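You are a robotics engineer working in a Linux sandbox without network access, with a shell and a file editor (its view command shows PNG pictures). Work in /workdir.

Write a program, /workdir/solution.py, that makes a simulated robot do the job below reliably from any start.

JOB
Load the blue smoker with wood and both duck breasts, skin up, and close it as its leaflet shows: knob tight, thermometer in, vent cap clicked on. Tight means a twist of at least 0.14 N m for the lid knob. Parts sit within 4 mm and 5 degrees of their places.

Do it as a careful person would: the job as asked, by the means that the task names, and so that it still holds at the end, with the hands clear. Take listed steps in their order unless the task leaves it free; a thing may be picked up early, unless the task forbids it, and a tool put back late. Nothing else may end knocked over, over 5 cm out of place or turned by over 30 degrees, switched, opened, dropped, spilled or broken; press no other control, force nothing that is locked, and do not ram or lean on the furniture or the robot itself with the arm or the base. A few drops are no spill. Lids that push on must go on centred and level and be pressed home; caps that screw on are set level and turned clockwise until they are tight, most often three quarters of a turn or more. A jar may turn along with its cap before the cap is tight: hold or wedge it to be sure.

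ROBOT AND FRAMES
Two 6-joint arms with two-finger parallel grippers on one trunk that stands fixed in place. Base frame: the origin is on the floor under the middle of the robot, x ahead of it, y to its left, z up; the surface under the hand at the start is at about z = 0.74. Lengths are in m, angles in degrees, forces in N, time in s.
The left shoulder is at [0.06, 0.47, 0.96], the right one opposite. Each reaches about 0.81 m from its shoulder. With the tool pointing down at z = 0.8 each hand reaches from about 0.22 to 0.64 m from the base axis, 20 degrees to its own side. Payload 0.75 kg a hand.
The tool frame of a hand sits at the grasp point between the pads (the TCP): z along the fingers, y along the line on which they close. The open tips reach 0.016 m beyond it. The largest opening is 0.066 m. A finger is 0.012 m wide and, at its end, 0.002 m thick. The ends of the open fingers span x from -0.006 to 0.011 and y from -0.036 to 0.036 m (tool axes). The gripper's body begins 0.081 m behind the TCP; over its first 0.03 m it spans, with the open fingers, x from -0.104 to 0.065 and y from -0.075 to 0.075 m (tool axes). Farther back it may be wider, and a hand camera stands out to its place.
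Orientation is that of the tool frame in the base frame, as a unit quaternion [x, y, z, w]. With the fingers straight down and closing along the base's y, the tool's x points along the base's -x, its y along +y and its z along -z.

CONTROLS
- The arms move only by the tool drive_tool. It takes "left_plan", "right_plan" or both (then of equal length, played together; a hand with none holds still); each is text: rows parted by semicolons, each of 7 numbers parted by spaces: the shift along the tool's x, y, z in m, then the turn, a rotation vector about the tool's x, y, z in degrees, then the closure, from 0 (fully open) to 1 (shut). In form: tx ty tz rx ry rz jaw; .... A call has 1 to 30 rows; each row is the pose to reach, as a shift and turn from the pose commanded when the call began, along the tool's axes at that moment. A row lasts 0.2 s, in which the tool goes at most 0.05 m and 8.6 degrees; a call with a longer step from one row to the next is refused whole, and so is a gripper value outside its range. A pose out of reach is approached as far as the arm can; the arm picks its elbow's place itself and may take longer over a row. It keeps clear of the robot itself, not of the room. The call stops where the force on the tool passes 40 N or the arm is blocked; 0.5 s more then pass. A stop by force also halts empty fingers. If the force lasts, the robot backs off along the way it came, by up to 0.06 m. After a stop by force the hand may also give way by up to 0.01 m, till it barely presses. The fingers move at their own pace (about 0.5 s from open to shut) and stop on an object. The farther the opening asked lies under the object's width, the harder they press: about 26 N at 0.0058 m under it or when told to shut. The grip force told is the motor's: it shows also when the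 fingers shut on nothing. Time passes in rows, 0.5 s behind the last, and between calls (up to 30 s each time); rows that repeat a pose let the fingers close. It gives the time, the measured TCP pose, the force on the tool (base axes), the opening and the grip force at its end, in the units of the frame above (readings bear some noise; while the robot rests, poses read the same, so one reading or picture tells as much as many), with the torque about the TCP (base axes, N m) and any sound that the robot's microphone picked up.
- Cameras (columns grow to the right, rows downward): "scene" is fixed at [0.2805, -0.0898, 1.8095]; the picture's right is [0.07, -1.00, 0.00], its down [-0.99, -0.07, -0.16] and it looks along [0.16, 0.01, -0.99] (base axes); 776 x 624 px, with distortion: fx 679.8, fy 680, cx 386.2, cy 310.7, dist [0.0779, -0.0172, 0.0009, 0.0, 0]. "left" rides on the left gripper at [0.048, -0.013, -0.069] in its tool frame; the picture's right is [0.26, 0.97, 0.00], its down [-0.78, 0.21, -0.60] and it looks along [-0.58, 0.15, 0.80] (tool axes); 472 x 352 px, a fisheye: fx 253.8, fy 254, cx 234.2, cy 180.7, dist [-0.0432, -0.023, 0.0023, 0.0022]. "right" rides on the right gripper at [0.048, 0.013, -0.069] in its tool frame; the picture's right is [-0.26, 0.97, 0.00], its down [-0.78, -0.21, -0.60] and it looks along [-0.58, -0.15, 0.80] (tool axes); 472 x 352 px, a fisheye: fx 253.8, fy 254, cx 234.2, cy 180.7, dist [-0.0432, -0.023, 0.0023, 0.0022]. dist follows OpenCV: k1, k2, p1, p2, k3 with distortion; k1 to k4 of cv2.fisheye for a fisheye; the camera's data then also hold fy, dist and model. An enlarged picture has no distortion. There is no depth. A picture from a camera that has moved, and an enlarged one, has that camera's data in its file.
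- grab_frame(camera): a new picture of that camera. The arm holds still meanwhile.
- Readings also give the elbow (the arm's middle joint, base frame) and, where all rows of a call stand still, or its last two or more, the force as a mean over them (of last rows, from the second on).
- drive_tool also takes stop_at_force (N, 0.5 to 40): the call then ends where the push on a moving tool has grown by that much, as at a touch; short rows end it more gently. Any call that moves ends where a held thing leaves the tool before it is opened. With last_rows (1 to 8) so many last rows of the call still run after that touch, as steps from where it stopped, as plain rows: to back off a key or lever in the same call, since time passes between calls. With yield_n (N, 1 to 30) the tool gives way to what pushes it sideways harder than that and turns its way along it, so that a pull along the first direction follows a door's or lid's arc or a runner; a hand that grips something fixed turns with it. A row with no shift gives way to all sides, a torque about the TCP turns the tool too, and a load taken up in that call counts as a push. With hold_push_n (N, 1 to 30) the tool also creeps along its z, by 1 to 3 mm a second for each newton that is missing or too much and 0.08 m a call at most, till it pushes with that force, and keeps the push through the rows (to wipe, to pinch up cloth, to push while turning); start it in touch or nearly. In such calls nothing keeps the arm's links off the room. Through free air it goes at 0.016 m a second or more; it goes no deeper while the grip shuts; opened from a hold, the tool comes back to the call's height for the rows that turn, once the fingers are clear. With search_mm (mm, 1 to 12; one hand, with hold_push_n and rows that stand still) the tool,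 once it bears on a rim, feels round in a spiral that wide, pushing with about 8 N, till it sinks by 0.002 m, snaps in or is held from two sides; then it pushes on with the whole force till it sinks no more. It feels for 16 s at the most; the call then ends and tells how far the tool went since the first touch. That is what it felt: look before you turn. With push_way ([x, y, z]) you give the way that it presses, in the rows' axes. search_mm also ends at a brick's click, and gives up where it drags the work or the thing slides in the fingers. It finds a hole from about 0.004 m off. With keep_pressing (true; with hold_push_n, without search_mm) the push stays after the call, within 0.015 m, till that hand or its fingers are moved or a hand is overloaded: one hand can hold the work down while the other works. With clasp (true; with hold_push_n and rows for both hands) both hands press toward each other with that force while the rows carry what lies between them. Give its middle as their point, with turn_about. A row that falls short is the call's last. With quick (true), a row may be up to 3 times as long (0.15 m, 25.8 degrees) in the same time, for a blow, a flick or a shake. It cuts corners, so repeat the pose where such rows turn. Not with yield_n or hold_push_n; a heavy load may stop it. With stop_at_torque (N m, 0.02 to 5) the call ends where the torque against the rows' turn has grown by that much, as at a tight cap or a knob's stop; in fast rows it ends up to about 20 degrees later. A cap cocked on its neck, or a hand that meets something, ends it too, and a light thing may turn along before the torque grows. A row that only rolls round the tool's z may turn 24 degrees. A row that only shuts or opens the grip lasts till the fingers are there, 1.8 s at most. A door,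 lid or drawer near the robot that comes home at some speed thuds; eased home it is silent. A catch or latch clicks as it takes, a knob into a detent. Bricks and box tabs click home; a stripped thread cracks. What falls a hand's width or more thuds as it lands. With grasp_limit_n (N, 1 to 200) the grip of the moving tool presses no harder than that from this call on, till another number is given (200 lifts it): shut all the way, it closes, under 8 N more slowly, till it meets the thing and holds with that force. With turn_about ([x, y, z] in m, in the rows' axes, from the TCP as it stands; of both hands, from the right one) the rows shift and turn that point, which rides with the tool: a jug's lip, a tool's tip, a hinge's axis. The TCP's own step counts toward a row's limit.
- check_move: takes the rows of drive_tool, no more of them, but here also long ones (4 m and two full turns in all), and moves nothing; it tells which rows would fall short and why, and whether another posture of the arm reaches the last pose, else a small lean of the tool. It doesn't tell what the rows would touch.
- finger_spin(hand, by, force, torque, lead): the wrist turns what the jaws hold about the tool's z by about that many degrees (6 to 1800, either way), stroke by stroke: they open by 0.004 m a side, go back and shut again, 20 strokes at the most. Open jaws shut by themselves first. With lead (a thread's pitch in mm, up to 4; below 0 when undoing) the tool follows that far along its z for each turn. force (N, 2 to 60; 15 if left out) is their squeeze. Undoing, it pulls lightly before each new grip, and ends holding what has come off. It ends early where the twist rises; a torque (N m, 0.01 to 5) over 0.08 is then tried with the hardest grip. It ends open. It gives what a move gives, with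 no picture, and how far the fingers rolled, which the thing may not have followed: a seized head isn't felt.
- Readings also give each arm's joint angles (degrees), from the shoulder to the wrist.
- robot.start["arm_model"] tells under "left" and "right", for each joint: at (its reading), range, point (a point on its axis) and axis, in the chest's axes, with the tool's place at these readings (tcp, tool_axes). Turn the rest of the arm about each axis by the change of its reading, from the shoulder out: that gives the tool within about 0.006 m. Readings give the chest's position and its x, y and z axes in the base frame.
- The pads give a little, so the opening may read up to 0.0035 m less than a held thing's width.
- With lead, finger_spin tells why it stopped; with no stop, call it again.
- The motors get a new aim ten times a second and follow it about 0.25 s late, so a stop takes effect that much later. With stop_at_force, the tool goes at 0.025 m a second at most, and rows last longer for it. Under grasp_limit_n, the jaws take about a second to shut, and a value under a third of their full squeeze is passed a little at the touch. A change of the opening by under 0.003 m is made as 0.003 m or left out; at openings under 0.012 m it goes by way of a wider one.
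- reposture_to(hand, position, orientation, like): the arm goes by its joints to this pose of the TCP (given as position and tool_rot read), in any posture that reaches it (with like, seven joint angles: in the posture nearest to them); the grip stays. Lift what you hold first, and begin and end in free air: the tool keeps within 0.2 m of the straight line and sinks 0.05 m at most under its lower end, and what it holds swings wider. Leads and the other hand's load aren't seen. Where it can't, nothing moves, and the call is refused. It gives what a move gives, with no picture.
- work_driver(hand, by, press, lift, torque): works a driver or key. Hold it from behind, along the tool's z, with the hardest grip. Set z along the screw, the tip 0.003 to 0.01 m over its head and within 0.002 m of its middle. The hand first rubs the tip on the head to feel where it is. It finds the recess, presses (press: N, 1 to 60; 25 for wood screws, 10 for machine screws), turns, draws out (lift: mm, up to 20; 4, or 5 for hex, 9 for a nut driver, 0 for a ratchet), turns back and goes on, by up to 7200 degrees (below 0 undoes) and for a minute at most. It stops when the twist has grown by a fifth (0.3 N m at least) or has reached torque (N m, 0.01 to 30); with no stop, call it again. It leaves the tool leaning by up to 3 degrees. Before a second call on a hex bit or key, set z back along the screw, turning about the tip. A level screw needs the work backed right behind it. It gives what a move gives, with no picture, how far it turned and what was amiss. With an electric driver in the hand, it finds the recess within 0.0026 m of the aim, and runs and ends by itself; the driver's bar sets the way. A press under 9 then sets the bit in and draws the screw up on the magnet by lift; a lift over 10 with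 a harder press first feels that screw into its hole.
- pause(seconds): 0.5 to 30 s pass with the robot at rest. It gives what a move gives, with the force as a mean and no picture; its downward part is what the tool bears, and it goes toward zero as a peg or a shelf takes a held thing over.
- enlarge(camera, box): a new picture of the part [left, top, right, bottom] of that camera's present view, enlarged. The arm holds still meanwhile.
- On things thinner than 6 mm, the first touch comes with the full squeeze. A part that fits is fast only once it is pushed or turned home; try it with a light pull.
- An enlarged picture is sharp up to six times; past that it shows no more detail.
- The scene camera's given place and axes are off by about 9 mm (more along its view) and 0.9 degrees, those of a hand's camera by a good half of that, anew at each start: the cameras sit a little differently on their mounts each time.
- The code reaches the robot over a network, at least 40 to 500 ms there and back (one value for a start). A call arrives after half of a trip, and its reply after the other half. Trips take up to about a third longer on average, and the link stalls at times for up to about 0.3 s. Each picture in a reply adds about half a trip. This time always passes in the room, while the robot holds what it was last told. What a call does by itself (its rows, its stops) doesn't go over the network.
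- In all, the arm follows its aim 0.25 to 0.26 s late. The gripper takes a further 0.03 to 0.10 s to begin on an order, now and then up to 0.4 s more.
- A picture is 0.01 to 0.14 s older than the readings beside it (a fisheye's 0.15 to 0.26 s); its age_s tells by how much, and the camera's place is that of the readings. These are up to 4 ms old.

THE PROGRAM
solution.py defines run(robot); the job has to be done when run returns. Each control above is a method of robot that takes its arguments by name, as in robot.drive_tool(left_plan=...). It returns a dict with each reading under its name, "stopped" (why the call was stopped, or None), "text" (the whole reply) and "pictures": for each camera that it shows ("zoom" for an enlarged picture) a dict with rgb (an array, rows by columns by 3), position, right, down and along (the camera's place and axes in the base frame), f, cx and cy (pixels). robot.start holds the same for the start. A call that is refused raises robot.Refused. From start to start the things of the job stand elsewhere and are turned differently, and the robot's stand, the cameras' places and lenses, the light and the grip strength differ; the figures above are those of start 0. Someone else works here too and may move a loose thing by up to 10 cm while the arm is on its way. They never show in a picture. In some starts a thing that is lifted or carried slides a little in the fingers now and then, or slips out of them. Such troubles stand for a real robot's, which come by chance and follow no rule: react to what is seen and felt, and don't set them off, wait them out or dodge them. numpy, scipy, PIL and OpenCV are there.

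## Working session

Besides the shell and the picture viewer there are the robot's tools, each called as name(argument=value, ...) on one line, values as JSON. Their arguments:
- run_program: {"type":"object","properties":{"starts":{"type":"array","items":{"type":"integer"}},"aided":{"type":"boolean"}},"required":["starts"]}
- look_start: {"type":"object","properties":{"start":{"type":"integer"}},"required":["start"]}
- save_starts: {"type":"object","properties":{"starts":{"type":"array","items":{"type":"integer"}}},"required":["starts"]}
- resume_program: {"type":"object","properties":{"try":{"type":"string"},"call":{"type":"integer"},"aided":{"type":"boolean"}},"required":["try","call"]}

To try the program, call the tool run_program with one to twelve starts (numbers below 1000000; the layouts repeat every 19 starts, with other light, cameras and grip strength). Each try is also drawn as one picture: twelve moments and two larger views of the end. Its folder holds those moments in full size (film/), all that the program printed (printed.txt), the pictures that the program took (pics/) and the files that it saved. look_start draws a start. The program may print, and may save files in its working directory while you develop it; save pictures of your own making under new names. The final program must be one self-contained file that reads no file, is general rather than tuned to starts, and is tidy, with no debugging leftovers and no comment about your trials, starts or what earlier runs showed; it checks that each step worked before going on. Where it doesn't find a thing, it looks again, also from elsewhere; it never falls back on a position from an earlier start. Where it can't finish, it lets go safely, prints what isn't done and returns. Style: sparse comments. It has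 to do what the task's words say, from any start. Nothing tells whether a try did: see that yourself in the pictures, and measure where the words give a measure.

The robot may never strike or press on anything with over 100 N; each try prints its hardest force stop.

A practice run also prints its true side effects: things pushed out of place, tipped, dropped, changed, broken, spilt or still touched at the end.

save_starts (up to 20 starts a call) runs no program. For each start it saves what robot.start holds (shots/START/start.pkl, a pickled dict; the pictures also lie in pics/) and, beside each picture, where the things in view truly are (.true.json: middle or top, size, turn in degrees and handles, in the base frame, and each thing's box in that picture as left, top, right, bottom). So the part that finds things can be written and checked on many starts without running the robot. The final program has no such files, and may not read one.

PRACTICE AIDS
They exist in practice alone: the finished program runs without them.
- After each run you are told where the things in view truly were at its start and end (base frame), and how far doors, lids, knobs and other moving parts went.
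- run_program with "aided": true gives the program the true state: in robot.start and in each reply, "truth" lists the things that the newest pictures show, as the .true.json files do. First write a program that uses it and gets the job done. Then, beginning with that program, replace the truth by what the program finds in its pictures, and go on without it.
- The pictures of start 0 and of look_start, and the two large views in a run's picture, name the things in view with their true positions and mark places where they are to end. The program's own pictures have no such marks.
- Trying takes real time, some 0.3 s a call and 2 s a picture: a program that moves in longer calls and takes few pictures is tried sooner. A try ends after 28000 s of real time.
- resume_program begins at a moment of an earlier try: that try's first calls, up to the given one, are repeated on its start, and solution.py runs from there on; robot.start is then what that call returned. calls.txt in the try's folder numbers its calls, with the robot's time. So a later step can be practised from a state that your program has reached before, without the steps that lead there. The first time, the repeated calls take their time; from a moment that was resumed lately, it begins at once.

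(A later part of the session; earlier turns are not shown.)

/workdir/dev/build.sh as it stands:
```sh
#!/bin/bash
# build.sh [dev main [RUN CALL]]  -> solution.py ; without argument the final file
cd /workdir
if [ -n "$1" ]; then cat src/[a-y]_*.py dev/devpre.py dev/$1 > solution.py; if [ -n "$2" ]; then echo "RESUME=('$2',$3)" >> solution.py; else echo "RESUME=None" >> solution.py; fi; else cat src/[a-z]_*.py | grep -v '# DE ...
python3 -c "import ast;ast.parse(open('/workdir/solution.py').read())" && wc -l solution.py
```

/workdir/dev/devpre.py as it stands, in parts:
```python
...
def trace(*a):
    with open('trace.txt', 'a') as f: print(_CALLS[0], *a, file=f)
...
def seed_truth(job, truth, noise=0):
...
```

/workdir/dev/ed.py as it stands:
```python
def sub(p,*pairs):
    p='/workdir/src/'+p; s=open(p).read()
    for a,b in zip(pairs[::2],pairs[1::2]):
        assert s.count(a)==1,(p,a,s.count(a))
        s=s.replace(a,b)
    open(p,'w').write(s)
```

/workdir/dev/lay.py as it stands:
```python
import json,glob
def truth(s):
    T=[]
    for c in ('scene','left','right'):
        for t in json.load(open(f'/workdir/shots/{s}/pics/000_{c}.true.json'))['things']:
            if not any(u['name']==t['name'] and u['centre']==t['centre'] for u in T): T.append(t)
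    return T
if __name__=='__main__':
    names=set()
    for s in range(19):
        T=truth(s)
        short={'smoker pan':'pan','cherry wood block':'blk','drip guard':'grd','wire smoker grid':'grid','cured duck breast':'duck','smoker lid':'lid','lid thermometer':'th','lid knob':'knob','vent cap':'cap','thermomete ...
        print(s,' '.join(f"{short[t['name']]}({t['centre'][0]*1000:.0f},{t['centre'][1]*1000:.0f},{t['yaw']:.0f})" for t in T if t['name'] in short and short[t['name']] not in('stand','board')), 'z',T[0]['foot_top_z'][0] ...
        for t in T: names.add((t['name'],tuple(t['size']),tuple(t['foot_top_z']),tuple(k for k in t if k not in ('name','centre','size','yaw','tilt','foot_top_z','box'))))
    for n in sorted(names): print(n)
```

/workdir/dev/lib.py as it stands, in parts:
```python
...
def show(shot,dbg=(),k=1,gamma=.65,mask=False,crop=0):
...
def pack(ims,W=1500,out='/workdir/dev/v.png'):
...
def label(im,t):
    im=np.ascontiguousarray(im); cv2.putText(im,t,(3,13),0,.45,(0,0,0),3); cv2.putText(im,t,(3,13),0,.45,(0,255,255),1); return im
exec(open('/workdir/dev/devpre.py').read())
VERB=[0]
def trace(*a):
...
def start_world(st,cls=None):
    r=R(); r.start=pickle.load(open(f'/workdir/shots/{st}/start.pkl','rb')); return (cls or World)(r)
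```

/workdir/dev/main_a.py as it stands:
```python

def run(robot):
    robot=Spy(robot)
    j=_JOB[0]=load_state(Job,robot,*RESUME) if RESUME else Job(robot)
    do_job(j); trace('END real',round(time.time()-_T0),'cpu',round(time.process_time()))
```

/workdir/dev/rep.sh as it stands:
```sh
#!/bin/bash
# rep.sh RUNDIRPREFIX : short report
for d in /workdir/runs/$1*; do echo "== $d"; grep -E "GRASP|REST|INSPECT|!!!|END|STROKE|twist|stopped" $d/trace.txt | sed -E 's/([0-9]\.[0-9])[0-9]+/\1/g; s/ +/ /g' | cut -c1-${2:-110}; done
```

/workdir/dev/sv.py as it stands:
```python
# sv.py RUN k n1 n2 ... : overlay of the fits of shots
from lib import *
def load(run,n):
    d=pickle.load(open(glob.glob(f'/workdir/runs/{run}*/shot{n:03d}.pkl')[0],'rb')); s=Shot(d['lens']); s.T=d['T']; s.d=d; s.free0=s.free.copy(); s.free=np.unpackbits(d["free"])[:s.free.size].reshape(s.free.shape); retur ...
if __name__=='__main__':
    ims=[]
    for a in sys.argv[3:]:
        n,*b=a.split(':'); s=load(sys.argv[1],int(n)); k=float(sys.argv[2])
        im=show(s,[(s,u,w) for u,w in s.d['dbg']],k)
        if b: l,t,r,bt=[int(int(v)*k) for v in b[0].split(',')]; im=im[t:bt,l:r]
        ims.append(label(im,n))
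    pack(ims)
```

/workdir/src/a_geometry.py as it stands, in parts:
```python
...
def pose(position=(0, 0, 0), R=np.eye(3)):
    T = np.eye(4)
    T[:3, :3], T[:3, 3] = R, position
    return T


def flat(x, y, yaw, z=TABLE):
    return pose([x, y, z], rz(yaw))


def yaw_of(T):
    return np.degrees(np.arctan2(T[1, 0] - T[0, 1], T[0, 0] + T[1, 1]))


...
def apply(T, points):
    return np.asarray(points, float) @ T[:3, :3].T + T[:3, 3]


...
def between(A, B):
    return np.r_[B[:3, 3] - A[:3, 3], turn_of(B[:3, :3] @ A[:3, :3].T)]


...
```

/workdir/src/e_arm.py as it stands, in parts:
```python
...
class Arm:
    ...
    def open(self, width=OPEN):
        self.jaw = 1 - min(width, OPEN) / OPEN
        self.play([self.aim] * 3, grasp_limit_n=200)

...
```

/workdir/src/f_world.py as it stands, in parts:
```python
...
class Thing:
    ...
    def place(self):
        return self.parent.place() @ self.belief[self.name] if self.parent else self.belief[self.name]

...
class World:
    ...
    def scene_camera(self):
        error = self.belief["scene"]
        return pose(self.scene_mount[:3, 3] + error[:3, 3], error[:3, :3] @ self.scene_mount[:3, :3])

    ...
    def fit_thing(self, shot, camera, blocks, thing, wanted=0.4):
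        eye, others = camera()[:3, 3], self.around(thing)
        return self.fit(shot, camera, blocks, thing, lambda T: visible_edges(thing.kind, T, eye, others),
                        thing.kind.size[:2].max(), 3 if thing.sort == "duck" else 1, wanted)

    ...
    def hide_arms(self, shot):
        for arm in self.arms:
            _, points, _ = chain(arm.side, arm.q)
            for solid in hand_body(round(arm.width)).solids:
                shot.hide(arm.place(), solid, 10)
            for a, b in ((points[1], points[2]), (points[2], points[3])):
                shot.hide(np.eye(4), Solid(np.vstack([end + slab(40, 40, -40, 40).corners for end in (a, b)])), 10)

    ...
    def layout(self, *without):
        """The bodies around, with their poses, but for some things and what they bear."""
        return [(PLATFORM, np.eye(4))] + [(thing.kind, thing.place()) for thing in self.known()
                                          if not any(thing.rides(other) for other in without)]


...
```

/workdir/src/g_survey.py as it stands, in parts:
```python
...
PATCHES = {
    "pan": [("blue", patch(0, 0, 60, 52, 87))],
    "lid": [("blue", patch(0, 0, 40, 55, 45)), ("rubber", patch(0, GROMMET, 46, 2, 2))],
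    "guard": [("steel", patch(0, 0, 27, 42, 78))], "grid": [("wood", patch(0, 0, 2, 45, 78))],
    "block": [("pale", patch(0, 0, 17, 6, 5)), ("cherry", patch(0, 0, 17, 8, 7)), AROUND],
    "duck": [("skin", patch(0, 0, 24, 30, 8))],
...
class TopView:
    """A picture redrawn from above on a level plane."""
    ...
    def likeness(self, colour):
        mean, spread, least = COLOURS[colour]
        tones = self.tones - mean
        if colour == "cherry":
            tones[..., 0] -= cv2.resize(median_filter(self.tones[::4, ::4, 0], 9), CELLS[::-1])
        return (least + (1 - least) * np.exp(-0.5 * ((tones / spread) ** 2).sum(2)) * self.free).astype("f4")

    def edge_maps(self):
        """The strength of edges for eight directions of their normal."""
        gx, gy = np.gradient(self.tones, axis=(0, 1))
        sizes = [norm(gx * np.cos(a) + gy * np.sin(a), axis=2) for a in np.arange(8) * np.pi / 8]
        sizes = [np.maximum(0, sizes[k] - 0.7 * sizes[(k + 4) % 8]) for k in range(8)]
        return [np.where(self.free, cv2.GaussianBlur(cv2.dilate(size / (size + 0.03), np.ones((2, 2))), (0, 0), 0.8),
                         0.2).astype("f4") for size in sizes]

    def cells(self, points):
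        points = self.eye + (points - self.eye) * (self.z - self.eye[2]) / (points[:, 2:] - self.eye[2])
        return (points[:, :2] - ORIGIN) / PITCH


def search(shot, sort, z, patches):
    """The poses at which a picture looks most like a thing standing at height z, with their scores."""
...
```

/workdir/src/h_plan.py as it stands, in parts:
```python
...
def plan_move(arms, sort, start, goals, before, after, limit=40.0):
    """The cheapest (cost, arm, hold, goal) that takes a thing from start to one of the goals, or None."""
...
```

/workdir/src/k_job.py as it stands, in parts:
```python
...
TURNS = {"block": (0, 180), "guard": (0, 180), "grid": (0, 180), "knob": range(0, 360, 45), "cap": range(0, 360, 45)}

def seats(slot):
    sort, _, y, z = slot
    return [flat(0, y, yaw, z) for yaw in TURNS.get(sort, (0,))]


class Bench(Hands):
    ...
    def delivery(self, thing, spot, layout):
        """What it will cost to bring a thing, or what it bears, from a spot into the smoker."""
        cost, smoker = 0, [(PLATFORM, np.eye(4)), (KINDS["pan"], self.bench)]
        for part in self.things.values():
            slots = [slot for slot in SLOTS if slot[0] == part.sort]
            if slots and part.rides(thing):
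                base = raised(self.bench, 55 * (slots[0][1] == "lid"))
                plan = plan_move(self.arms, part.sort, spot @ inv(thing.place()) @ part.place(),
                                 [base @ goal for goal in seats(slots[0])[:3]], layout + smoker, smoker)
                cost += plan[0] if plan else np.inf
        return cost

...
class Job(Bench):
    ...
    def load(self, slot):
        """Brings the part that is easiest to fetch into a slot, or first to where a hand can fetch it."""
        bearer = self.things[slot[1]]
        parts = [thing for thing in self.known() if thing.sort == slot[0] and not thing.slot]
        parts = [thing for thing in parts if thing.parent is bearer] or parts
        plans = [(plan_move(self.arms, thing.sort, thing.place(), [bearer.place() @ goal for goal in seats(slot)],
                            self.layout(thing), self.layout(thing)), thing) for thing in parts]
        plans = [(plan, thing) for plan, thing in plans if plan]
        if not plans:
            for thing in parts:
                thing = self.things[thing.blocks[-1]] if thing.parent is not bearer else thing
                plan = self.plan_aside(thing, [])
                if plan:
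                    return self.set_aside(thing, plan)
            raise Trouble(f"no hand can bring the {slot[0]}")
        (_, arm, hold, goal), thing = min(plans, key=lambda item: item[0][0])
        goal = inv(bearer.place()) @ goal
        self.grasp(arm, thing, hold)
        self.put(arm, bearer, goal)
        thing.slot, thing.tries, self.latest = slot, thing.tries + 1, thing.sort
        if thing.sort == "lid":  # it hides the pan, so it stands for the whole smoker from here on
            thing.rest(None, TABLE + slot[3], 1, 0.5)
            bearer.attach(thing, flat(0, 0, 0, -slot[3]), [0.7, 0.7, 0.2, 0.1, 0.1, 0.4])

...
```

```bash
cd /workdir/dev; cat > e2.py <<'E'
from ed import sub
sub('k_job.py','''def seats(slot):
    sort, _, y, z = slot
    return [flat(0, y, yaw, z) for yaw in TURNS.get(sort, (0,))]
''','''def seats(slot, base, near=None):
    """The poses that fill a slot of a bearer at base, or only the one nearest to a pose."""
    sort, _, y, z = slot
    poses = [base @ flat(0, y, yaw, z) for yaw in TURNS.get(sort, (0,))]
    return poses if near is None else [min(poses, key=lambda T: norm(between(near, T)))]
''',
'''                                 [base @ goal for goal in seats(slots[0])[:3]], layout + smoker, smoker)''',
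'''                                 seats(slots[0], base)[:3], layout + smoker, smoker)''',
'''        plans = [(plan_move(self.arms, thing.sort, thing.place(), [bearer.place() @ goal for goal in seats(slot)],
                            self.layout(thing), self.layout(thing)), thing) for thing in parts]
        plans = [(plan, thing) for plan, thing in plans if plan]
''','''        plans = []
        for thing in parts:
            goals = seats(slot, bearer.place(), thing.place() if thing.parent is bearer else None)
            plan = plan_move(self.arms, thing.sort, thing.place(), goals, self.layout(thing), self.layout(thing))
            if plan:
                plans.append((plan, thing))
''')
E
python3 e2.py; ./build.sh main_a.py; python3 dry.py 3 | cut -c1-400
```

```text
1910 solution.py
3 8s stand>r(180,0,0)(305,-200,-90)c0 block 2>r(267,0,0)(230,-170,-69)c1 guard>r(90,30,0)(335,-485,180)c3 drag pan l(90,45,-6)(572,-31) drag pan r(180,25,3)(327,-31) drag pan r(0,-10,0)(305,-31) bl:r(0,0)104/68 bl:r(0,0)93/78 bl:r(5,0)119/85 gu:r(0,0)137/78 gr:r(-10,3)57/63 du:l(10,0)116/60 du:l(0,0)82/64 li:l(10,0)66/66 kn:r(0,0)137/75 ca:r(0,0)120/86 th:r(0,0)114/58
```

run_program(starts=[22,26,31,36], aided=true)

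```text
start 22: the program ran to its end; ended at 1136 s after 777 calls; force stops 0; side effects: none; picture: runs/031_start22/film.png
truly, at the start (base frame, m): smoker pan middle [0.587, 0.065, 0.771], turned -88.0 degrees; cherry wood block middle [0.383, -0.21, 0.748], turned -95.0 degrees; cherry wood block middle [0.33, -0.077, 0.748], turned -69.0 degrees; cherry wood block middle [0.439, -0.209, 0.748], turned 155.0 degrees; drip guard middle [0.583, -0.099, 0.758], turned -91.0 degrees; wire smoker grid middle [0.599, -0.25, 0.755], turned -88.0 degrees; cured duck breast middle [0.394, 0.267, 0.761], turned -85.0 degrees; cured duck breast middle [0.412, 0.124, 0.761], turned -81.0 degrees; smoker lid middle [0.591, 0.261, 0.766], turned -96.0 degrees; lid thermometer middle [0.441, -0.072, 0.772], turned -107.0 degrees; lid knob middle [0.294, -0.327, 0.754], turned 175.0 degrees; vent cap middle [0.429, -0.11, 0.788], turned 73.0 degrees; thermometer stand middle [0.436, -0.089, 0.76], turned -107.0 degrees; narrow meat board middle [0.403, 0.196, 0.744], turned -83.0 degrees; smoked duck chunk middle [0.449, -0.374, 0.762], turned 99.0 degrees; smoked duck chunk middle [0.523, -0.374, 0.762], turned 90.0 degrees
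truly, at the end (base frame, m): smoker pan middle [0.307, -0.023, 0.771], turned -88.0 degrees; smoker lid middle [0.308, -0.022, 0.821], turned -88.0 degrees; lid thermometer middle [0.391, -0.019, 0.835], turned -89.0 degrees; lid knob middle [0.308, -0.022, 0.849], turned 90.0 degrees; vent cap middle [0.238, -0.025, 0.844], turned 136.0 degrees; thermometer stand middle [0.302, -0.185, 0.76], turned -90.0 degrees
The grid is 2.7 mm and 0.1 degrees off its place.
The smoker is loaded and closed.

start 26: the program ran to its end; ended at 1001 s after 783 calls; force stops 0; side effects: none; picture: runs/031_start26/film.png
truly, at the start (base frame, m): smoker pan middle [0.596, 0.069, 0.771], turned -81.0 degrees; cherry wood block middle [0.358, -0.097, 0.748], turned 112.0 degrees; cherry wood block middle [0.451, -0.285, 0.748], turned -169.0 degrees; cherry wood block middle [0.365, -0.152, 0.748], turned 63.0 degrees; drip guard middle [0.604, -0.093, 0.758], turned -94.0 degrees; wire smoker grid middle [0.599, -0.249, 0.755], turned -85.0 degrees; cured duck breast middle [0.41, 0.262, 0.761], turned -93.0 degrees; cured duck breast middle [0.406, 0.118, 0.761], turned -89.0 degrees; smoker lid middle [0.597, 0.245, 0.766], turned -90.0 degrees; lid thermometer middle [0.426, -0.021, 0.772], turned -90.0 degrees; lid knob middle [0.298, -0.074, 0.754], turned -139.0 degrees; vent cap middle [0.425, -0.061, 0.788], turned 90.0 degrees; narrow meat board middle [0.408, 0.19, 0.744], turned -91.0 degrees; thermometer stand middle [0.426, -0.039, 0.76], turned -90.0 degrees; smoked duck chunk middle [0.449, -0.374, 0.762], turned 99.0 degrees; smoked duck chunk middle [0.523, -0.374, 0.762], turned 90.0 degrees
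truly, at the end (base frame, m): smoker pan middle [0.303, -0.035, 0.771], turned -90.0 degrees; drip guard middle [0.303, -0.035, 0.762], turned -90.0 degrees; wire smoker grid middle [0.302, -0.035, 0.801], turned 90.0 degrees; cured duck breast middle [0.41, 0.262, 0.761], turned -93.0 degrees; cured duck breast middle [0.406, 0.118, 0.761], turned -89.0 degrees; smoker lid middle [0.597, 0.245, 0.766], turned -90.0 degrees; lid thermometer middle [0.346, -0.38, 0.772], turned -91.0 degrees; lid knob middle [0.29, -0.159, 0.754], turned -138.0 degrees; vent cap middle [0.346, -0.42, 0.788], turned 90.0 degrees; thermometer stand middle [0.346, -0.398, 0.76], turned -91.0 degrees
Setback: the block does not go into its seat.
The block is 2.6 mm and 0.1 degrees off its place.
Setback: the duck is not where it was.
Setback: the duck is not where it was.
Setback: the duck is not where it was.
Setback: the duck is not where it was.
Setback: the duck is not where it was.
Not done: put in the duck, put in the duck, put in the lid, put in the knob, put in the cap, put in the thermometer, tighten the knob, click the cap on.

start 31: the program ran to its end; ended at 1771 s after 1127 calls; force stops 0; side effects: none; picture: runs/031_start31/film.png
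truly, at the start (base frame, m): smoker pan middle [0.605, 0.167, 0.771], turned -89.0 degrees; cherry wood block middle [0.369, -0.054, 0.748], turned 169.0 degrees; cherry wood block middle [0.405, -0.194, 0.748], turned -90.0 degrees; cherry wood block middle [0.34, -0.269, 0.748], turned 113.0 degrees; drip guard middle [0.604, 0.016, 0.758], turned -91.0 degrees; wire smoker grid middle [0.615, -0.156, 0.755], turned -95.0 degrees; cured duck breast middle [0.382, 0.371, 0.761], turned -84.0 degrees; cured duck breast middle [0.403, 0.228, 0.761], turned -80.0 degrees; smoker lid middle [0.594, 0.33, 0.766], turned -84.0 degrees; lid thermometer middle [0.457, 0.04, 0.772], turned -93.0 degrees; lid knob middle [0.275, 0.119, 0.754], turned 153.0 degrees; vent cap middle [0.455, 0.0, 0.788], turned 87.0 degrees; narrow meat board middle [0.392, 0.3, 0.744], turned -82.0 degrees; thermometer stand middle [0.456, 0.022, 0.76], turned -93.0 degrees; smoked duck chunk middle [0.449, -0.274, 0.762], turned 99.0 degrees; smoked duck chunk middle [0.523, -0.274, 0.762], turned 90.0 degrees
truly, at the end (base frame, m): smoker pan middle [0.301, -0.004, 0.771], turned -89.0 degrees; smoker lid middle [0.3, -0.004, 0.821], turned -89.0 degrees; lid thermometer middle [0.384, -0.003, 0.835], turned -89.0 degrees; lid knob middle [0.3, -0.004, 0.849], turned 67.0 degrees; vent cap middle [0.23, -0.006, 0.844], turned 96.0 degrees; thermometer stand middle [0.304, 0.22, 0.76], turned -89.0 degrees
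The smoker is loaded and closed.

start 36: the program ran to its end; ended at 1355 s after 901 calls; force stops 0; side effects: none; picture: runs/031_start36/film.png
truly, at the start (base frame, m): smoker pan middle [0.608, 0.077, 0.771], turned -90.0 degrees; cherry wood block middle [0.365, -0.125, 0.748], turned 10.0 degrees; cherry wood block middle [0.309, -0.303, 0.748], turned -113.0 degrees; cherry wood block middle [0.444, -0.17, 0.748], turned 41.0 degrees; drip guard middle [0.611, -0.098, 0.758], turned -81.0 degrees; wire smoker grid middle [0.616, -0.251, 0.755], turned 91.0 degrees; cured duck breast middle [0.358, 0.196, 0.761], turned -93.0 degrees; cured duck breast middle [0.356, 0.052, 0.761], turned -89.0 degrees; smoker lid middle [0.593, 0.253, 0.766], turned -99.0 degrees; lid thermometer middle [0.439, -0.046, 0.772], turned -99.0 degrees; lid knob middle [0.38, -0.258, 0.754], turned 130.0 degrees; vent cap middle [0.433, -0.086, 0.788], turned 81.0 degrees; narrow meat board middle [0.357, 0.124, 0.744], turned -91.0 degrees; thermometer stand middle [0.436, -0.064, 0.76], turned -99.0 degrees; smoked duck chunk middle [0.449, -0.374, 0.762], turned 99.0 degrees; smoked duck chunk middle [0.523, -0.374, 0.762], turned 90.0 degrees
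truly, at the end (base frame, m): smoker pan middle [0.306, -0.103, 0.771], turned -89.0 degrees; drip guard middle [0.306, -0.102, 0.762], turned -89.0 degrees; smoker lid middle [0.306, -0.103, 0.821], turned -89.0 degrees; lid thermometer middle [0.262, 0.078, 0.772], turned -91.0 degrees; lid knob middle [0.306, -0.103, 0.849], turned 85.0 degrees; vent cap middle [0.262, 0.045, 0.788], turned 90.0 degrees; thermometer stand middle [0.262, 0.06, 0.76], turned -91.0 degrees; narrow meat board middle [0.357, 0.124, 0.744], turned -91.0 degrees
The block is 2.8 mm and 0.5 degrees off its place.
The block is 3.0 mm and 0.8 degrees off its place.
Setback: the cap is not seen from the hand.
Setback: the cap is not where it was.
Setback: the cap is not where it was.
Setback: the cap is not where it was.
Setback: the cap is not where it was.
Setback: the cap is not where it was.
Not done: put in the cap, put in the thermometer, click the cap on.
```

```bash
cd /workdir; dev/rep.sh 031_start26 130 | tail -22; dev/rep.sh 031_start36 130 | tail -34; for s in 22 31; do grep -E "twist|STROKE|END" runs/031_start$s/trace.txt | tr -s ' ' | cut -d' ' -f2- | tr '\n' ';'; echo; done
```

```text
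581 INSPECT block 3 0.9 [-0.3 1.5 3.3] 1.5 0.6
581 GRASP guard right (90, 0, 0, 10) [ 306.5 -258.6 740.1]
622 REST guard 0.9
643 INSPECT guard 0.9 [0.7 0.3 3.4] 0.8 0.1
643 GRASP grid right (0, -10, 3, 10) [ 601.7 -245.6 740.6]
683 REST grid -2.1
700 INSPECT grid 0.5 [ 0.3 0.4 46.4] 0.5 0.1
700 GRASP duck 2 right (0, -5, 0, 8) [ 531.6 -427.1 740. ]
707 !!! the duck is not where it was
720 INSPECT grid 0.5 [ 0.3 0.3 46.3] 0.5 0.1
720 GRASP duck 2 right (0, 0, 0, 8) [ 531.1 -427.1 740. ]
727 !!! the duck is not where it was
740 INSPECT grid 0.5 [ 0.3 0.2 46.3] 0.3 0.0
740 GRASP duck 2 right (0, -5, -3, 8) [ 530.7 -427.2 740. ]
745 !!! the duck is not where it was
758 INSPECT grid 0.5 [ 0.3 -0. 46.3] 0.3 0.0
758 GRASP duck 2 right (0, -10, 0, 8) [ 530. -427.9 740. ]
763 !!! the duck is not where it was
776 INSPECT grid 0.5 [ 0.3 0.3 46.2] 0.5 0.1
776 GRASP duck 2 right (0, 0, -3, 8) [ 530.6 -427.1 740. ]
781 !!! the duck is not where it was
783 END real 835 cpu 120
713 twist -106.3 0.3
714 twist+ -103.8 -2.9 0.3
715 twist+ -100.7 -2.8 0.3
716 twist+ -97.4 -2.6 0.2
717 twist+ -94.9 -3.0 0.3
718 twist+ -92.3 -3.4 0.4
719 twist+ -89.4 -3.6 0.5
720 twist+ -85.5 -2.7 0.3
721 twist+ -82.5 -2.7 0.3
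722 twist+ -79.5 -2.6 0.2
723 twist+ -76.6 -2.7 0.3
724 twist+ -73.7 -2.8 0.4
725 twist+ -71.0 -3.2 0.4
726 twist+ -67.9 -3.0 0.4
727 twist+ -64.6 -2.7 0.3
732 INSPECT knob 0.8 [ 0. 0.3 40. ] 0.3 0.0
732 GRASP cap right (30, 0, 0, 8) [256.8 36.9 779.9]
751 !!! the cap is not seen from the hand
802 INSPECT knob 0.8 [-0.1 0.2 40. ] 0.3 0.0
802 GRASP cap right (0, 0, 0, 8) [ 486.1 -429.5 740. ]
807 !!! the cap is not where it was
820 INSPECT knob 0.9 [-0. 0.2 40. ] 0.2 0.0
820 GRASP cap right (150, 0, 0, 8) [ 596.5 -369.7 740. ]
825 !!! the cap is not where it was
846 INSPECT knob 0.8 [-0.1 0.3 40. ] 0.3 0.0
846 GRASP cap right (15, 0, 0, 8) [ 486.7 -427.3 740. ]
851 !!! the cap is not where it was
872 INSPECT knob 0.8 [-0.1 0.3 39.9] 0.3 0.0
872 GRASP cap right (45, 0, 0, 8) [ 447.5 -360.1 740. ]
877 !!! the cap is not where it was
894 INSPECT knob 0.8 [-0. 0.3 39.9] 0.3 0.0
894 GRASP cap right (60, 0, 0, 8) [ 486.3 -427.5 740. ]
899 !!! the cap is not where it was
901 END real 1058 cpu 89
STROKE stop -74.87379371034476 -0.23870882249654604;twist -75.3 0.08;twist -74.7 0.24;twist -73.2 0.31;twist+ -70.3 -2.97 0.34;twist+ -67.4 -2.99 0.32;twist+ -64.3 -2.93 0.34;twist+ -61.8 -3.41 0.37;twist+ -59.0 -3.59 0.44;twist+ -56.3 -3.94 0.5;twist+ -52.0 -2.64 0.3;twist+ -49.3 -2.96 0.32;twist+ -47.0 -3.66 0.4;twist+ -42.5 -2.12 0.18;twist+ -40.4 -2.99 0.29;twist+ -37.3 -2.96 0.35;twist+ -33.2 0.0 -0.07;twist+ -30.5 -0.34 0.02;END real 958 cpu 75;
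STROKE stop -120.28258527490121 -0.14493365751630122;twist -119.9 0.08;twist -118.7 0.22;twist -117.3 0.2;twist -115.9 0.25;twist -114.4 0.26;twist -112.9 0.25;twist -111.4 0.3;twist+ -108.4 -1.59 0.3;twist+ -105.5 -1.69 0.33;twist+ -102.7 -1.9 0.31;twist+ -101.1 -3.3 0.69;END real 1445 cpu 122;
```

```bash
cd /workdir; grep -B1 -E "twist" runs/031_start22/trace.txt | tail -8 | cut -c1-260; grep -h "heard" runs/031*/trace.txt | sed -E 's/.*heard/heard/' | cut -c1-80 | sort | uniq -c; echo; grep -E "FIND|SURVEY|duck" runs/031_start26/trace.txt | head -24 | sed -E 's/([0-9]\.[0-9][0-9])[0-9]+/\1/g; s/ +/ /g; s/array//g' | cut -c1-170; awk '$1>=732 && $1<=802' runs/031_start36/trace.txt | grep -E "cap|SURVEY|look|!!!" | sed -E 's/([0-9]\.[0-9][0-9])[0-9]+/\1/g; s/ +/ /g; s/array//g; s/ q .*//' | cut -c1-150 | head -50
```

```text
679 play right 1 dev [-0.2  1.7  0.6 -0.5  0.9 -3. ] F [ 2.3 -1.9  9.2] w 28.7 {} 
679   twist+ -40.4 -2.99 0.29
680 play right 1 dev [-0.2  1.7  0.6 -0.5  1.1 -3. ] F [-1.1 -5.5  7.9] w 28.1 {} 
680   twist+ -37.3 -2.96 0.35
681 play right 1 dev [-0.5  1.7  0.6 -0.5  0.4 -1.8] F [5.1 5.3 0.4] w 0.0 {} stopped in row 1 (right hand): the held thing left the tool; the commanded pose is now the measured one
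681   twist+ -33.2 0.0 -0.07
682 play right 1 dev [ 0.   1.8  0.4 -0.  -0.  -0.3] F [2.1 3.1 1.3] w 0.0 {} 
682   twist+ -30.5 -0.34 0.02
      2 heard: snap

3 SURVEY #1
3 FIND lid None [(0.71, ([578., 238.])), (0.25, ([628., 58.])), (0.24, ([624., 162.])), (0.22, ([488., 290.]))]
4 FIND pan None [(0.69, ([588., 68.])), (0.29, ([564., -34.])), (0.26, ([478., 88.])), (0.26, ([550., 210.]))]
5 FIND stand None [(0.43, ([418., -38.])), (0.09, ([400., 52.])), (0.07, ([372., 58.])), (0.06, ([424., 126.]))]
6 FIND guard None [(0.73, ([594., -88.])), (0.4, ([422., 234.])), (0.36, ([418., 150.])), (0.34, ([ 538., -220.]))]
7 FIND grid None [(0.72, ([ 590., -252.])), (0.4, ([ 520., -284.])), (0.38, ([274., 298.])), (0.38, ([ 668., -274.]))]
8 FIND board None [(0.74, ([402., 190.])), (0.47, ([402., 250.])), (0.45, ([400., 140.])), (0.4, ([398., 58.]))]
9 FIND duck 1 None [(0.59, ([400., 118.])), (0.45, ([400., 278.])), (0.43, ([400., 246.])), (0.41, ([394., 156.]))]
10 fit duck 1 ok 0.79 71 [-1.4 -2.5 -8.8 0. 0. -0.7] sd [6. 5.9 8.2 0.6 0.6 4.3]
10 FIND duck 2 None [(0.45, ([400., 278.])), (0.43, ([400., 246.])), (0.4, ([456., 208.])), (0.37, ([456., 244.]))]
11 fit duck 2 BAD 0.12 10 [-0.6 -2.6 1.1 -0. 0. 6.1] sd [6. 5.9 8.2 0.6 0.6 4.3]
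12 fit duck 2 BAD 0.14 9 [-1.8 -1.9 -1.3 -0. -0. 1.7] sd [6. 5.8 8.2 0.6 0.6 4.3]
13 fit duck 2 BAD 0.29 22 [-0. 6.9 3.5 -0. -0. 1.5] sd [6.2 5.9 8.3 0.6 0.6 4.3]
14 fit duck 2 BAD 0.37 28 [-0.2 5.4 5.6 0. -0. -1.8] sd [6.2 5.8 8.3 0.6 0.6 4.3]
14 FIND knob None [(0.81, ([290., -74.])), (0.17, ([ 440., -280.])), (0.17, ([ 354., -150.])), (0.16, ([ 440., -378.]))]
15 FIND block 1 None [(0.61, ([ 356., -154.])), (0.59, ([ 442., -286.])), (0.54, ([350., -96.])), (0.27, ([270., 346.]))]
16 FIND block 2 None [(0.6, ([ 442., -286.])), (0.55, ([350., -96.])), (0.27, ([270., 346.])), (0.24, ([374., 346.]))]
17 FIND block 3 None [(0.55, ([350., -96.])), (0.27, ([270., 346.])), (0.24, ([374., 346.])), (0.22, ([322., -66.]))]
21 FIND duck 2 None [(0.3, ([312., 310.])), (0.26, ([ 650., -212.])), (0.25, ([410., 32.])), (0.25, ([216., -82.]))]
21 fit duck 2 BAD 0.4 30 [-1.2 -1.3 -0.5 -0. -0. 0.2] sd [5.9 6.7 3.5 0.7 0.6 4.3]
21 fit duck 2 ok 0.48 40 [-2.6 2. -0.2 -0. 0. 0.4] sd [7.3 6.4 3.5 0.7 0.6 4.3]
54 SURVEY #25
54 fit duck 1 BAD 0.87 78 [-0.7 0.7 5. -0. -0. 0.1] sd [1.8 1.5 8.2 0.6 0.6 0.8]
54 fit duck 2 BAD 0.49 44 [-1.5 1.5 2. -0. -0. -0.1] sd [4.7 4.4 8.2 0.6 0.6 2.5]
732 STATE [('cap', 'lid', -70.1, 41.5)]
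732 GRASP cap right (30, 0, 0, 8) [256.8 36.9 779.9]
735 look right #226 at [257.8 34.8 914.6]
737 look right #227 at [258.4 34.1 856.4]
737 fit cap ok 0.99 50 [ 0.2 -0. -2.3 -0.4 0.1 0. ] sd [0.6 0.8 1.9 1. 1. 2.1]
739 look right #228 at [258.5 34.4 823.1]
739 fit cap ok 0.91 46 [ 0. -0.1 -0.8 0. 0.1 -0.1] sd [0.6 0.8 1.5 1. 1. 2.2]
748 look right #229 at [255.4 34.3 799. ]
748 fit cap ok 0.89 45 [ 0.1 0.1 0.1 0. 0.1 -0.1] sd [0.5 0.8 1.2 1. 1. 2.1]
748 AUDIT cap vs world err [-5.1 -1.4 0.2] yaw 0.2 tilt est 0.0 true 0 
751 look right #230 at [255.4 33. 820. ]
751 fit cap BAD 0.67 18 [ 0.5 -0.5 0.5 0.2 0.1 0. ] sd [1.1 1.3 1.6 2.1 1.9 1.7]
751 fit cap BAD 0.67 17 [ 0.5 -0.6 0.6 -0.4 -0.3 0. ] sd [2.4 3.8 4.3 5.7 3.6 2.1]
751 !!! the cap is not seen from the hand
754 look right #231 at [255.3 33.9 844.8]
754 fit cap ok 0.84 22 [ 0.7 -0.4 0.6 0.3 0.4 -0. ] sd [1.1 1.3 1.6 2.2 1.9 1.7]
757 look right #232 at [258.6 37.9 818.7]
757 fit cap BAD 0.53 14 [-0. -0. -0.2 -0. -0.2 -0. ] sd [0.5 0.8 1.4 2.2 1.8 1.7]
757 fit cap BAD 0.53 14 [-0.3 0.7 2.2 -0.6 -0.4 0. ] sd [2.2 3.6 4.2 5.7 3.6 2.1]
765 SURVEY #233
765 FIND cap None [(0.38, ([ 602., -372.])), (0.37, ([ 642., -434.])), (0.34, ([ 526., -372.])), (0.34, ([ 568., -430.]))]
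766 fit cap BAD 0.26 11 [-2.5 -6.3 -0.3 0. -0. -0.1] sd [ 6.1 7.7 13. 0.8 0.8 12.4]
767 fit cap BAD 0.44 23 [-1.1 -0.2 -1.1 -0. -0. -0.7] sd [ 6.6 8.4 13. 0.8 0.8 12.4]
768 fit cap BAD 0.41 23 [ 1.9 -9.8 -4.9 -0. -0. 0.7] sd [ 5.4 7.7 13. 0.8 0.8 12.4]
769 fit cap BAD 0.31 16 [-2.5 -3.7 -1.1 -0. 0.1 -1.1] sd [ 5.8 8.3 13. 0.8 0.8 12.4]
769 FIND cap lid [(0.38, ([ 564., -322.])), (0.37, ([ 496., -322.])), (0.36, ([ 424., -318.])), (0.35, ([ 602., -378.]))]
772 look right #238 at [300.2 -0.4 979.9]
772 FIND cap None []
772 FIND cap lid []
776 look left #239 at [301. 198.9 981.3]
776 FIND cap None []
776 FIND cap lid []
780 look right #240 at [ 300.6 -199.8 980.8]
780 FIND cap None [(0.28, ([ 592., -378.])), (0.25, ([ 450., -370.])), (0.22, ([ 582., -444.])), (0.21, ([ 554., -430.]))]
780 fit cap BAD 0.32 17 [-0.4 -0.6 -0.4 0. 0. -0.4] sd [ 5.7 4.5 4.2 0.9 0.9 12.4]
780 fit cap BAD 0.3 17 [-1. -2.1 0. 0. -0. -0.2] sd [ 4.3 4.4 4.1 0.9 0.9 12.4]
780 FIND cap lid [(0.28, ([ 482., -310.])), (0.26, ([ 474., -356.])), (0.24, ([ 448., -320.])), (0.24, ([ 676., -408.]))]
784 look left #241 at [470.7 200. 980. ]
784 FIND cap None []
784 FIND cap lid []
788 look left #242 at [299.6 380.1 980.1]
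788 FIND cap None []
788 FIND cap lid []
792 look right #243 at [ 470.6 -200. 980.4]
792 FIND cap None [(0.33, ([ 446., -364.])), (0.31, ([ 478., -418.])), (0.25, ([ 598., -364.])), (0.2, ([ 448., -390.]))]
792 fit cap BAD 0.28 16 [-3.7 3.8 0.2 -0. -0. -0.1] sd [ 3.6 4.3 4.1 0.9 0.9 12.4]
792 fit cap BAD 0.32 15 [ 1.8 0.5 0.1 -0. 0. 0.2] sd [ 3.6 4.8 4.1 0.9 0.9 12.4]
792 FIND cap lid [(0.27, ([ 442., -308.])), (0.24, ([ 698., -398.])), (0.23, ([ 466., -342.])), (0.23, ([ 676., -388.]))]
796 look left #244 at [470.2 379.9 980.8]
796 FIND cap None []
```

```bash
cd /workdir/dev; cat t3.py | head -30; cat > g2.py <<'E'
from sv import *
s=load('031_start26',1); im=show(s,(),1); ims=[im[100:520,:]]
for n in (9,10,11):
    s=load('031_start26',n); ims.append(label(show(s,[(s,u,w) for u,w in s.d['dbg']],.45),str(n)))
pack(ims,1200)
E
python3 g2.py
```

```text
from lib import *
from lay import truth
import os
res={}
for st in map(int,sys.argv[1:]) if sys.argv[1:] else range(59):
    j=start_world(st); seed_truth(j,truth(st%19)); s=j.overview; j.hide_arms(s)
    for n in ('lid','pan','guard'): j.fit_thing(s,j.scene_camera,['scene'],j.things[n],.3)
    s.T=j.scene_camera(); vis={n:j.in_view(s,t) for n,t in j.things.items()}
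    for sort in os.environ.get('SORTS','lid pan guard grid stand duck board knob block').split():
        ts=[t for t in j.things.values() if t.sort==sort]; P=PATCHES[sort]; t0=time.time()
        if sort=='stand': P=P+[(c,apply(ON_STAND[n],p)) for n in ON_STAND for c,p in PATCHES[n]]
        c=search(s,sort,748 if sort=='duck' else 740,P); dt=time.time()-t0
        false=[sc for sc,T in c if all(norm((T-t.place())[:2,3])>25 for t in ts)]; f=max(false+[0.01])
        for t in ts:
            if vis[t.name]>.9:
                m=[(sc,T) for sc,T in c if norm((T-t.place())[:2,3])<25]
                sc,T=m[0] if m else (0,np.eye(4)); d=norm((T-t.place())[:2,3]); dy=abs(wrap(yaw_of(T)-yaw_of(t.place()),{'lid':360,'stand':360,'block':90,'knob':1}.get(sort,180)))
                res.setdefault(sort,[]).append((sc,f,d,dy,dt))
                if sc<f*1.15 or d>13 or dy>12: print(st,t.name,'%.2f false %.2f d %.0f yaw %.0f'%(sc,f,d,dy),[T[:2,3] for x,T in c if x==f])
        if sort not in ('board','block'):
            for t in ts:
                if sort!='duck' or 0:
                    for so in t.kind.solids: s.hide(t.place(),so,0)
for k,v in res.items(): v=np.array(v); print(k,len(v),'score min/med %.2f %.2f false med/max %.2f %.2f d %.1f yaw %.1f t %.1f'%(v[:,0].min(),np.median(v[:,0]),np.median(v[:,1]),v[:,1].max(),np.median(v[:,2]),np.median(v[:,3]),v[:,4].mean()))
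```

View /workdir/dev/v.png

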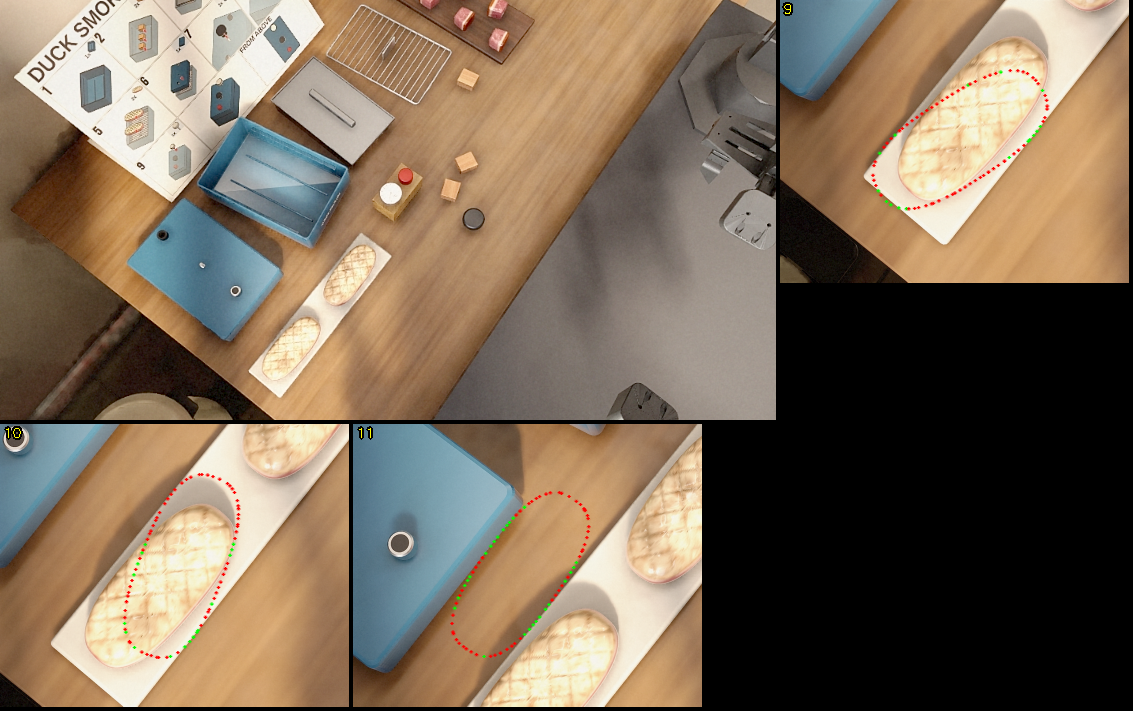

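```bash
cd /workdir/dev; cat > c1.py <<'E'
from lib import *
from lay import truth
rows=[]
for st in range(59):
    j=start_world(st); seed_truth(j,truth(st%19)); s=j.overview; j.hide_arms(s)
    for n in ('lid','pan','guard','grid','board'): j.fit_thing(s,j.scene_camera,['scene'],j.things[n],.3)
    s.T=j.scene_camera(); v=TopView(s,760); b=j.things['board']
    def at(T,P):
        c=np.rint(v.cells(apply(T,P))).astype(int); ok=v.free[c[:,0],c[:,1]]; return v.tones[c[ok,0],c[ok,1]] if ok.mean()>.8 else None
    for n in ('duck 1','duck 2'):
        T=j.things[n].place(); a=at(T,np.array([[x,y,23] for x in range(-36,37,6) for y in range(-12,13,4)]))
        w=at(b.place(),np.array([[x,y,8] for x in (-3,0,3) for y in range(-28,29,4)])); t=at(T,np.array([[x,y,-8] for x in range(-36,37,6) for y in (-58,58)]))
        if a is not None and w is not None and t is not None: rows.append(np.r_[st,a.mean(0),a.std(0),np.median(w,0),np.median(t,0)])
rows=np.array(rows); print(len(rows))
for q in (0,5,50,95,100): print(q,np.percentile(rows[:,1:],q,axis=0))
print('skin-board',np.percentile(rows[:,1:4]-rows[:,7:10],[0,5,50,95,100],axis=0).T)
print('skin-table',np.percentile(rows[:,1:4]-rows[:,10:13],[0,5,50,95,100],axis=0).T)
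print(rows[rows[:,0]==26])
E
python3 c1.py
```

```text
39
0 [-0.  -0.   0.   0.   0.   0.  -0.1  0.2 -0.  -0.5 -0.2 -0. ]
5 [ 0.1  0.   0.   0.   0.   0.   0.2  0.2  0.  -0.3 -0.1 -0. ]
50 [ 0.2  0.1  0.   0.1  0.   0.   0.2  0.2  0.  -0.1 -0.  -0. ]
95 [0.3 0.2 0.1 0.1 0.1 0.  0.3 0.3 0.  0.  0.  0. ]
100 [0.4 0.2 0.1 0.1 0.1 0.  0.5 0.3 0.1 0.  0.3 0. ]
skin-board [[-0.1 -0.1 -0.   0.1  0.1]
 [-0.2 -0.2 -0.1 -0.1 -0.1]
 [-0.   0.   0.   0.   0. ]]
skin-table [[ 0.2  0.2  0.3  0.5  0.7]
 [-0.2  0.   0.1  0.2  0.3]
 [ 0.   0.   0.   0.1  0.1]]
[]
```

```bash
cd /workdir/dev; sed -i 's/^VERB=\[0\]/VERB=[0]; np.set_printoptions(precision=2)/' lib.py; cat > g3.py <<'E'
from sv import *
s=load('031_start26',1); s.free=s.free0
v=TopView(s,748+15); E=v.edge_maps(); L=v.likeness('skin')
sl=(slice((320-50)//2,(500-50)//2),slice((20+720)//2,(360+720)//2))
f=lambda a,lo,hi: cv2.resize(np.clip((a[sl]-lo)/(hi-lo)*255,0,255).astype('u1'),None,fx=2.8,fy=2.8,interpolation=0)[...,None].repeat(3,2)
pack([f(v.tones[...,0],-.5,.5),f(v.tones[...,1],-.1,.35),f(v.tones[...,2],-.1,.1),f(L,0,1),f(E[0],0,1),f(E[4],0,1)],1500)
print([(round(float(a),2),T[:2,3],round(yaw_of(T))) for a,T in search(s,'duck',748,PATCHES['duck'])])
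E
python3 g3.py
```

```text
[(0.59, array([404., 122.]), 91), (0.53, array([ 518., -244.]), 91), (0.49, array([ 552., -240.]), 98), (0.48, array([ 600., -236.]), 91), (0.44, array([402., 284.]), 63), (0.43, array([404., 252.]), 105)]
```

View /workdir/dev/v.png

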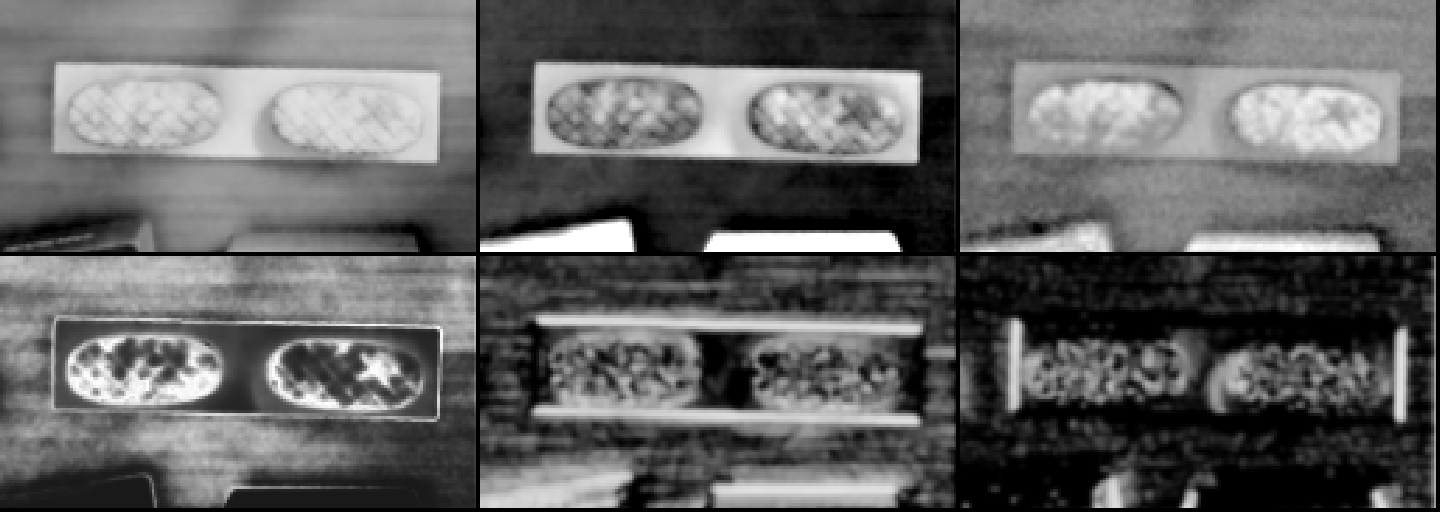

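```bash
cd /workdir/dev; cat > s1.py <<'E'
import glob,re,numpy as np,collections
S=collections.defaultdict(list)
for f in glob.glob('/workdir/runs/029*/trace.txt')+glob.glob('/workdir/runs/031_start[23][12]/trace.txt')+glob.glob('/workdir/runs/028*/trace.txt')+glob.glob('/workdir/runs/031_start36/trace.txt'):
    mode=None;nsurv=0
    for l in open(f):
        w=l.split()
        if '36' in f and int(w[0])>750: break
        if w[1]=='SURVEY': mode='over'; nsurv+=1
        elif w[1]=='FIND': mode='find'
        elif w[1]=='zoom' and mode!='find': mode='zoom'
        elif w[1]=='look': mode='hand'
        elif w[1]=='fit':
            m=re.search(r'fit (\w+).*? (ok|BAD) ([\d.]+) (\d+)',l); S[m[1],mode].append((float(m[3]),int(m[4])))
for k in sorted(S):
    if k[1] in('over','find'): v=np.array(S[k]); print(k,len(v),'share',np.percentile(v[:,0],[0,5,25,50]).round(2),'count',np.percentile(v[:,1],[0,50]))
E
python3 s1.py
```

```text
('block', 'find') 54 share [0.42 0.48 0.55 0.6 ] count [29.  46.5]
('block', 'over') 172 share [0.08 0.68 0.75 0.8 ] count [ 4. 60.]
('board', 'find') 10 share [0.49 0.53 0.8  0.86] count [ 70. 122.]
('board', 'over') 126 share [0.18 0.96 0.97 0.98] count [ 25. 140.]
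('cap', 'find') 4 share [0.99 0.99 0.99 0.99] count [50. 50.]
('cap', 'over') 37 share [0.89 0.91 0.95 0.99] count [45. 50.]
('duck', 'find') 33 share [0.13 0.15 0.23 0.55] count [ 4. 49.]
('duck', 'over') 168 share [0.23 0.77 0.85 0.89] count [20. 78.]
('grid', 'find') 25 share [0.53 0.53 0.59 0.76] count [151. 227.]
('grid', 'over') 77 share [0.79 0.8  0.87 0.9 ] count [236. 261.]
('guard', 'find') 7 share [0.72 0.76 0.88 0.9 ] count [122. 151.]
('guard', 'over') 73 share [0.53 0.62 0.68 0.73] count [ 84. 125.]
('knob', 'find') 8 share [0.75 0.77 0.84 0.92] count [46.  56.5]
('knob', 'over') 92 share [0.85 0.86 0.98 0.98] count [52. 60.]
('lid', 'find') 9 share [0.74 0.77 0.86 0.87] count [161. 185.]
('lid', 'over') 150 share [0.12 0.55 0.75 0.84] count [ 27. 181.]
('pan', 'find') 14 share [0.63 0.64 0.88 0.94] count [104.  154.5]
('pan', 'over') 108 share [0.11 0.5  0.62 0.75] count [ 16. 121.]
('stand', 'find') 7 share [0.81 0.81 0.84 0.9 ] count [ 93. 104.]
('stand', 'over') 128 share [0.62 0.63 0.74 0.78] count [72. 91.]
('thermometer', 'find') 4 share [0.8  0.8  0.82 0.86] count [72. 81.]
('thermometer', 'over') 54 share [0.82 0.83 0.9  0.96] count [78. 88.]
```

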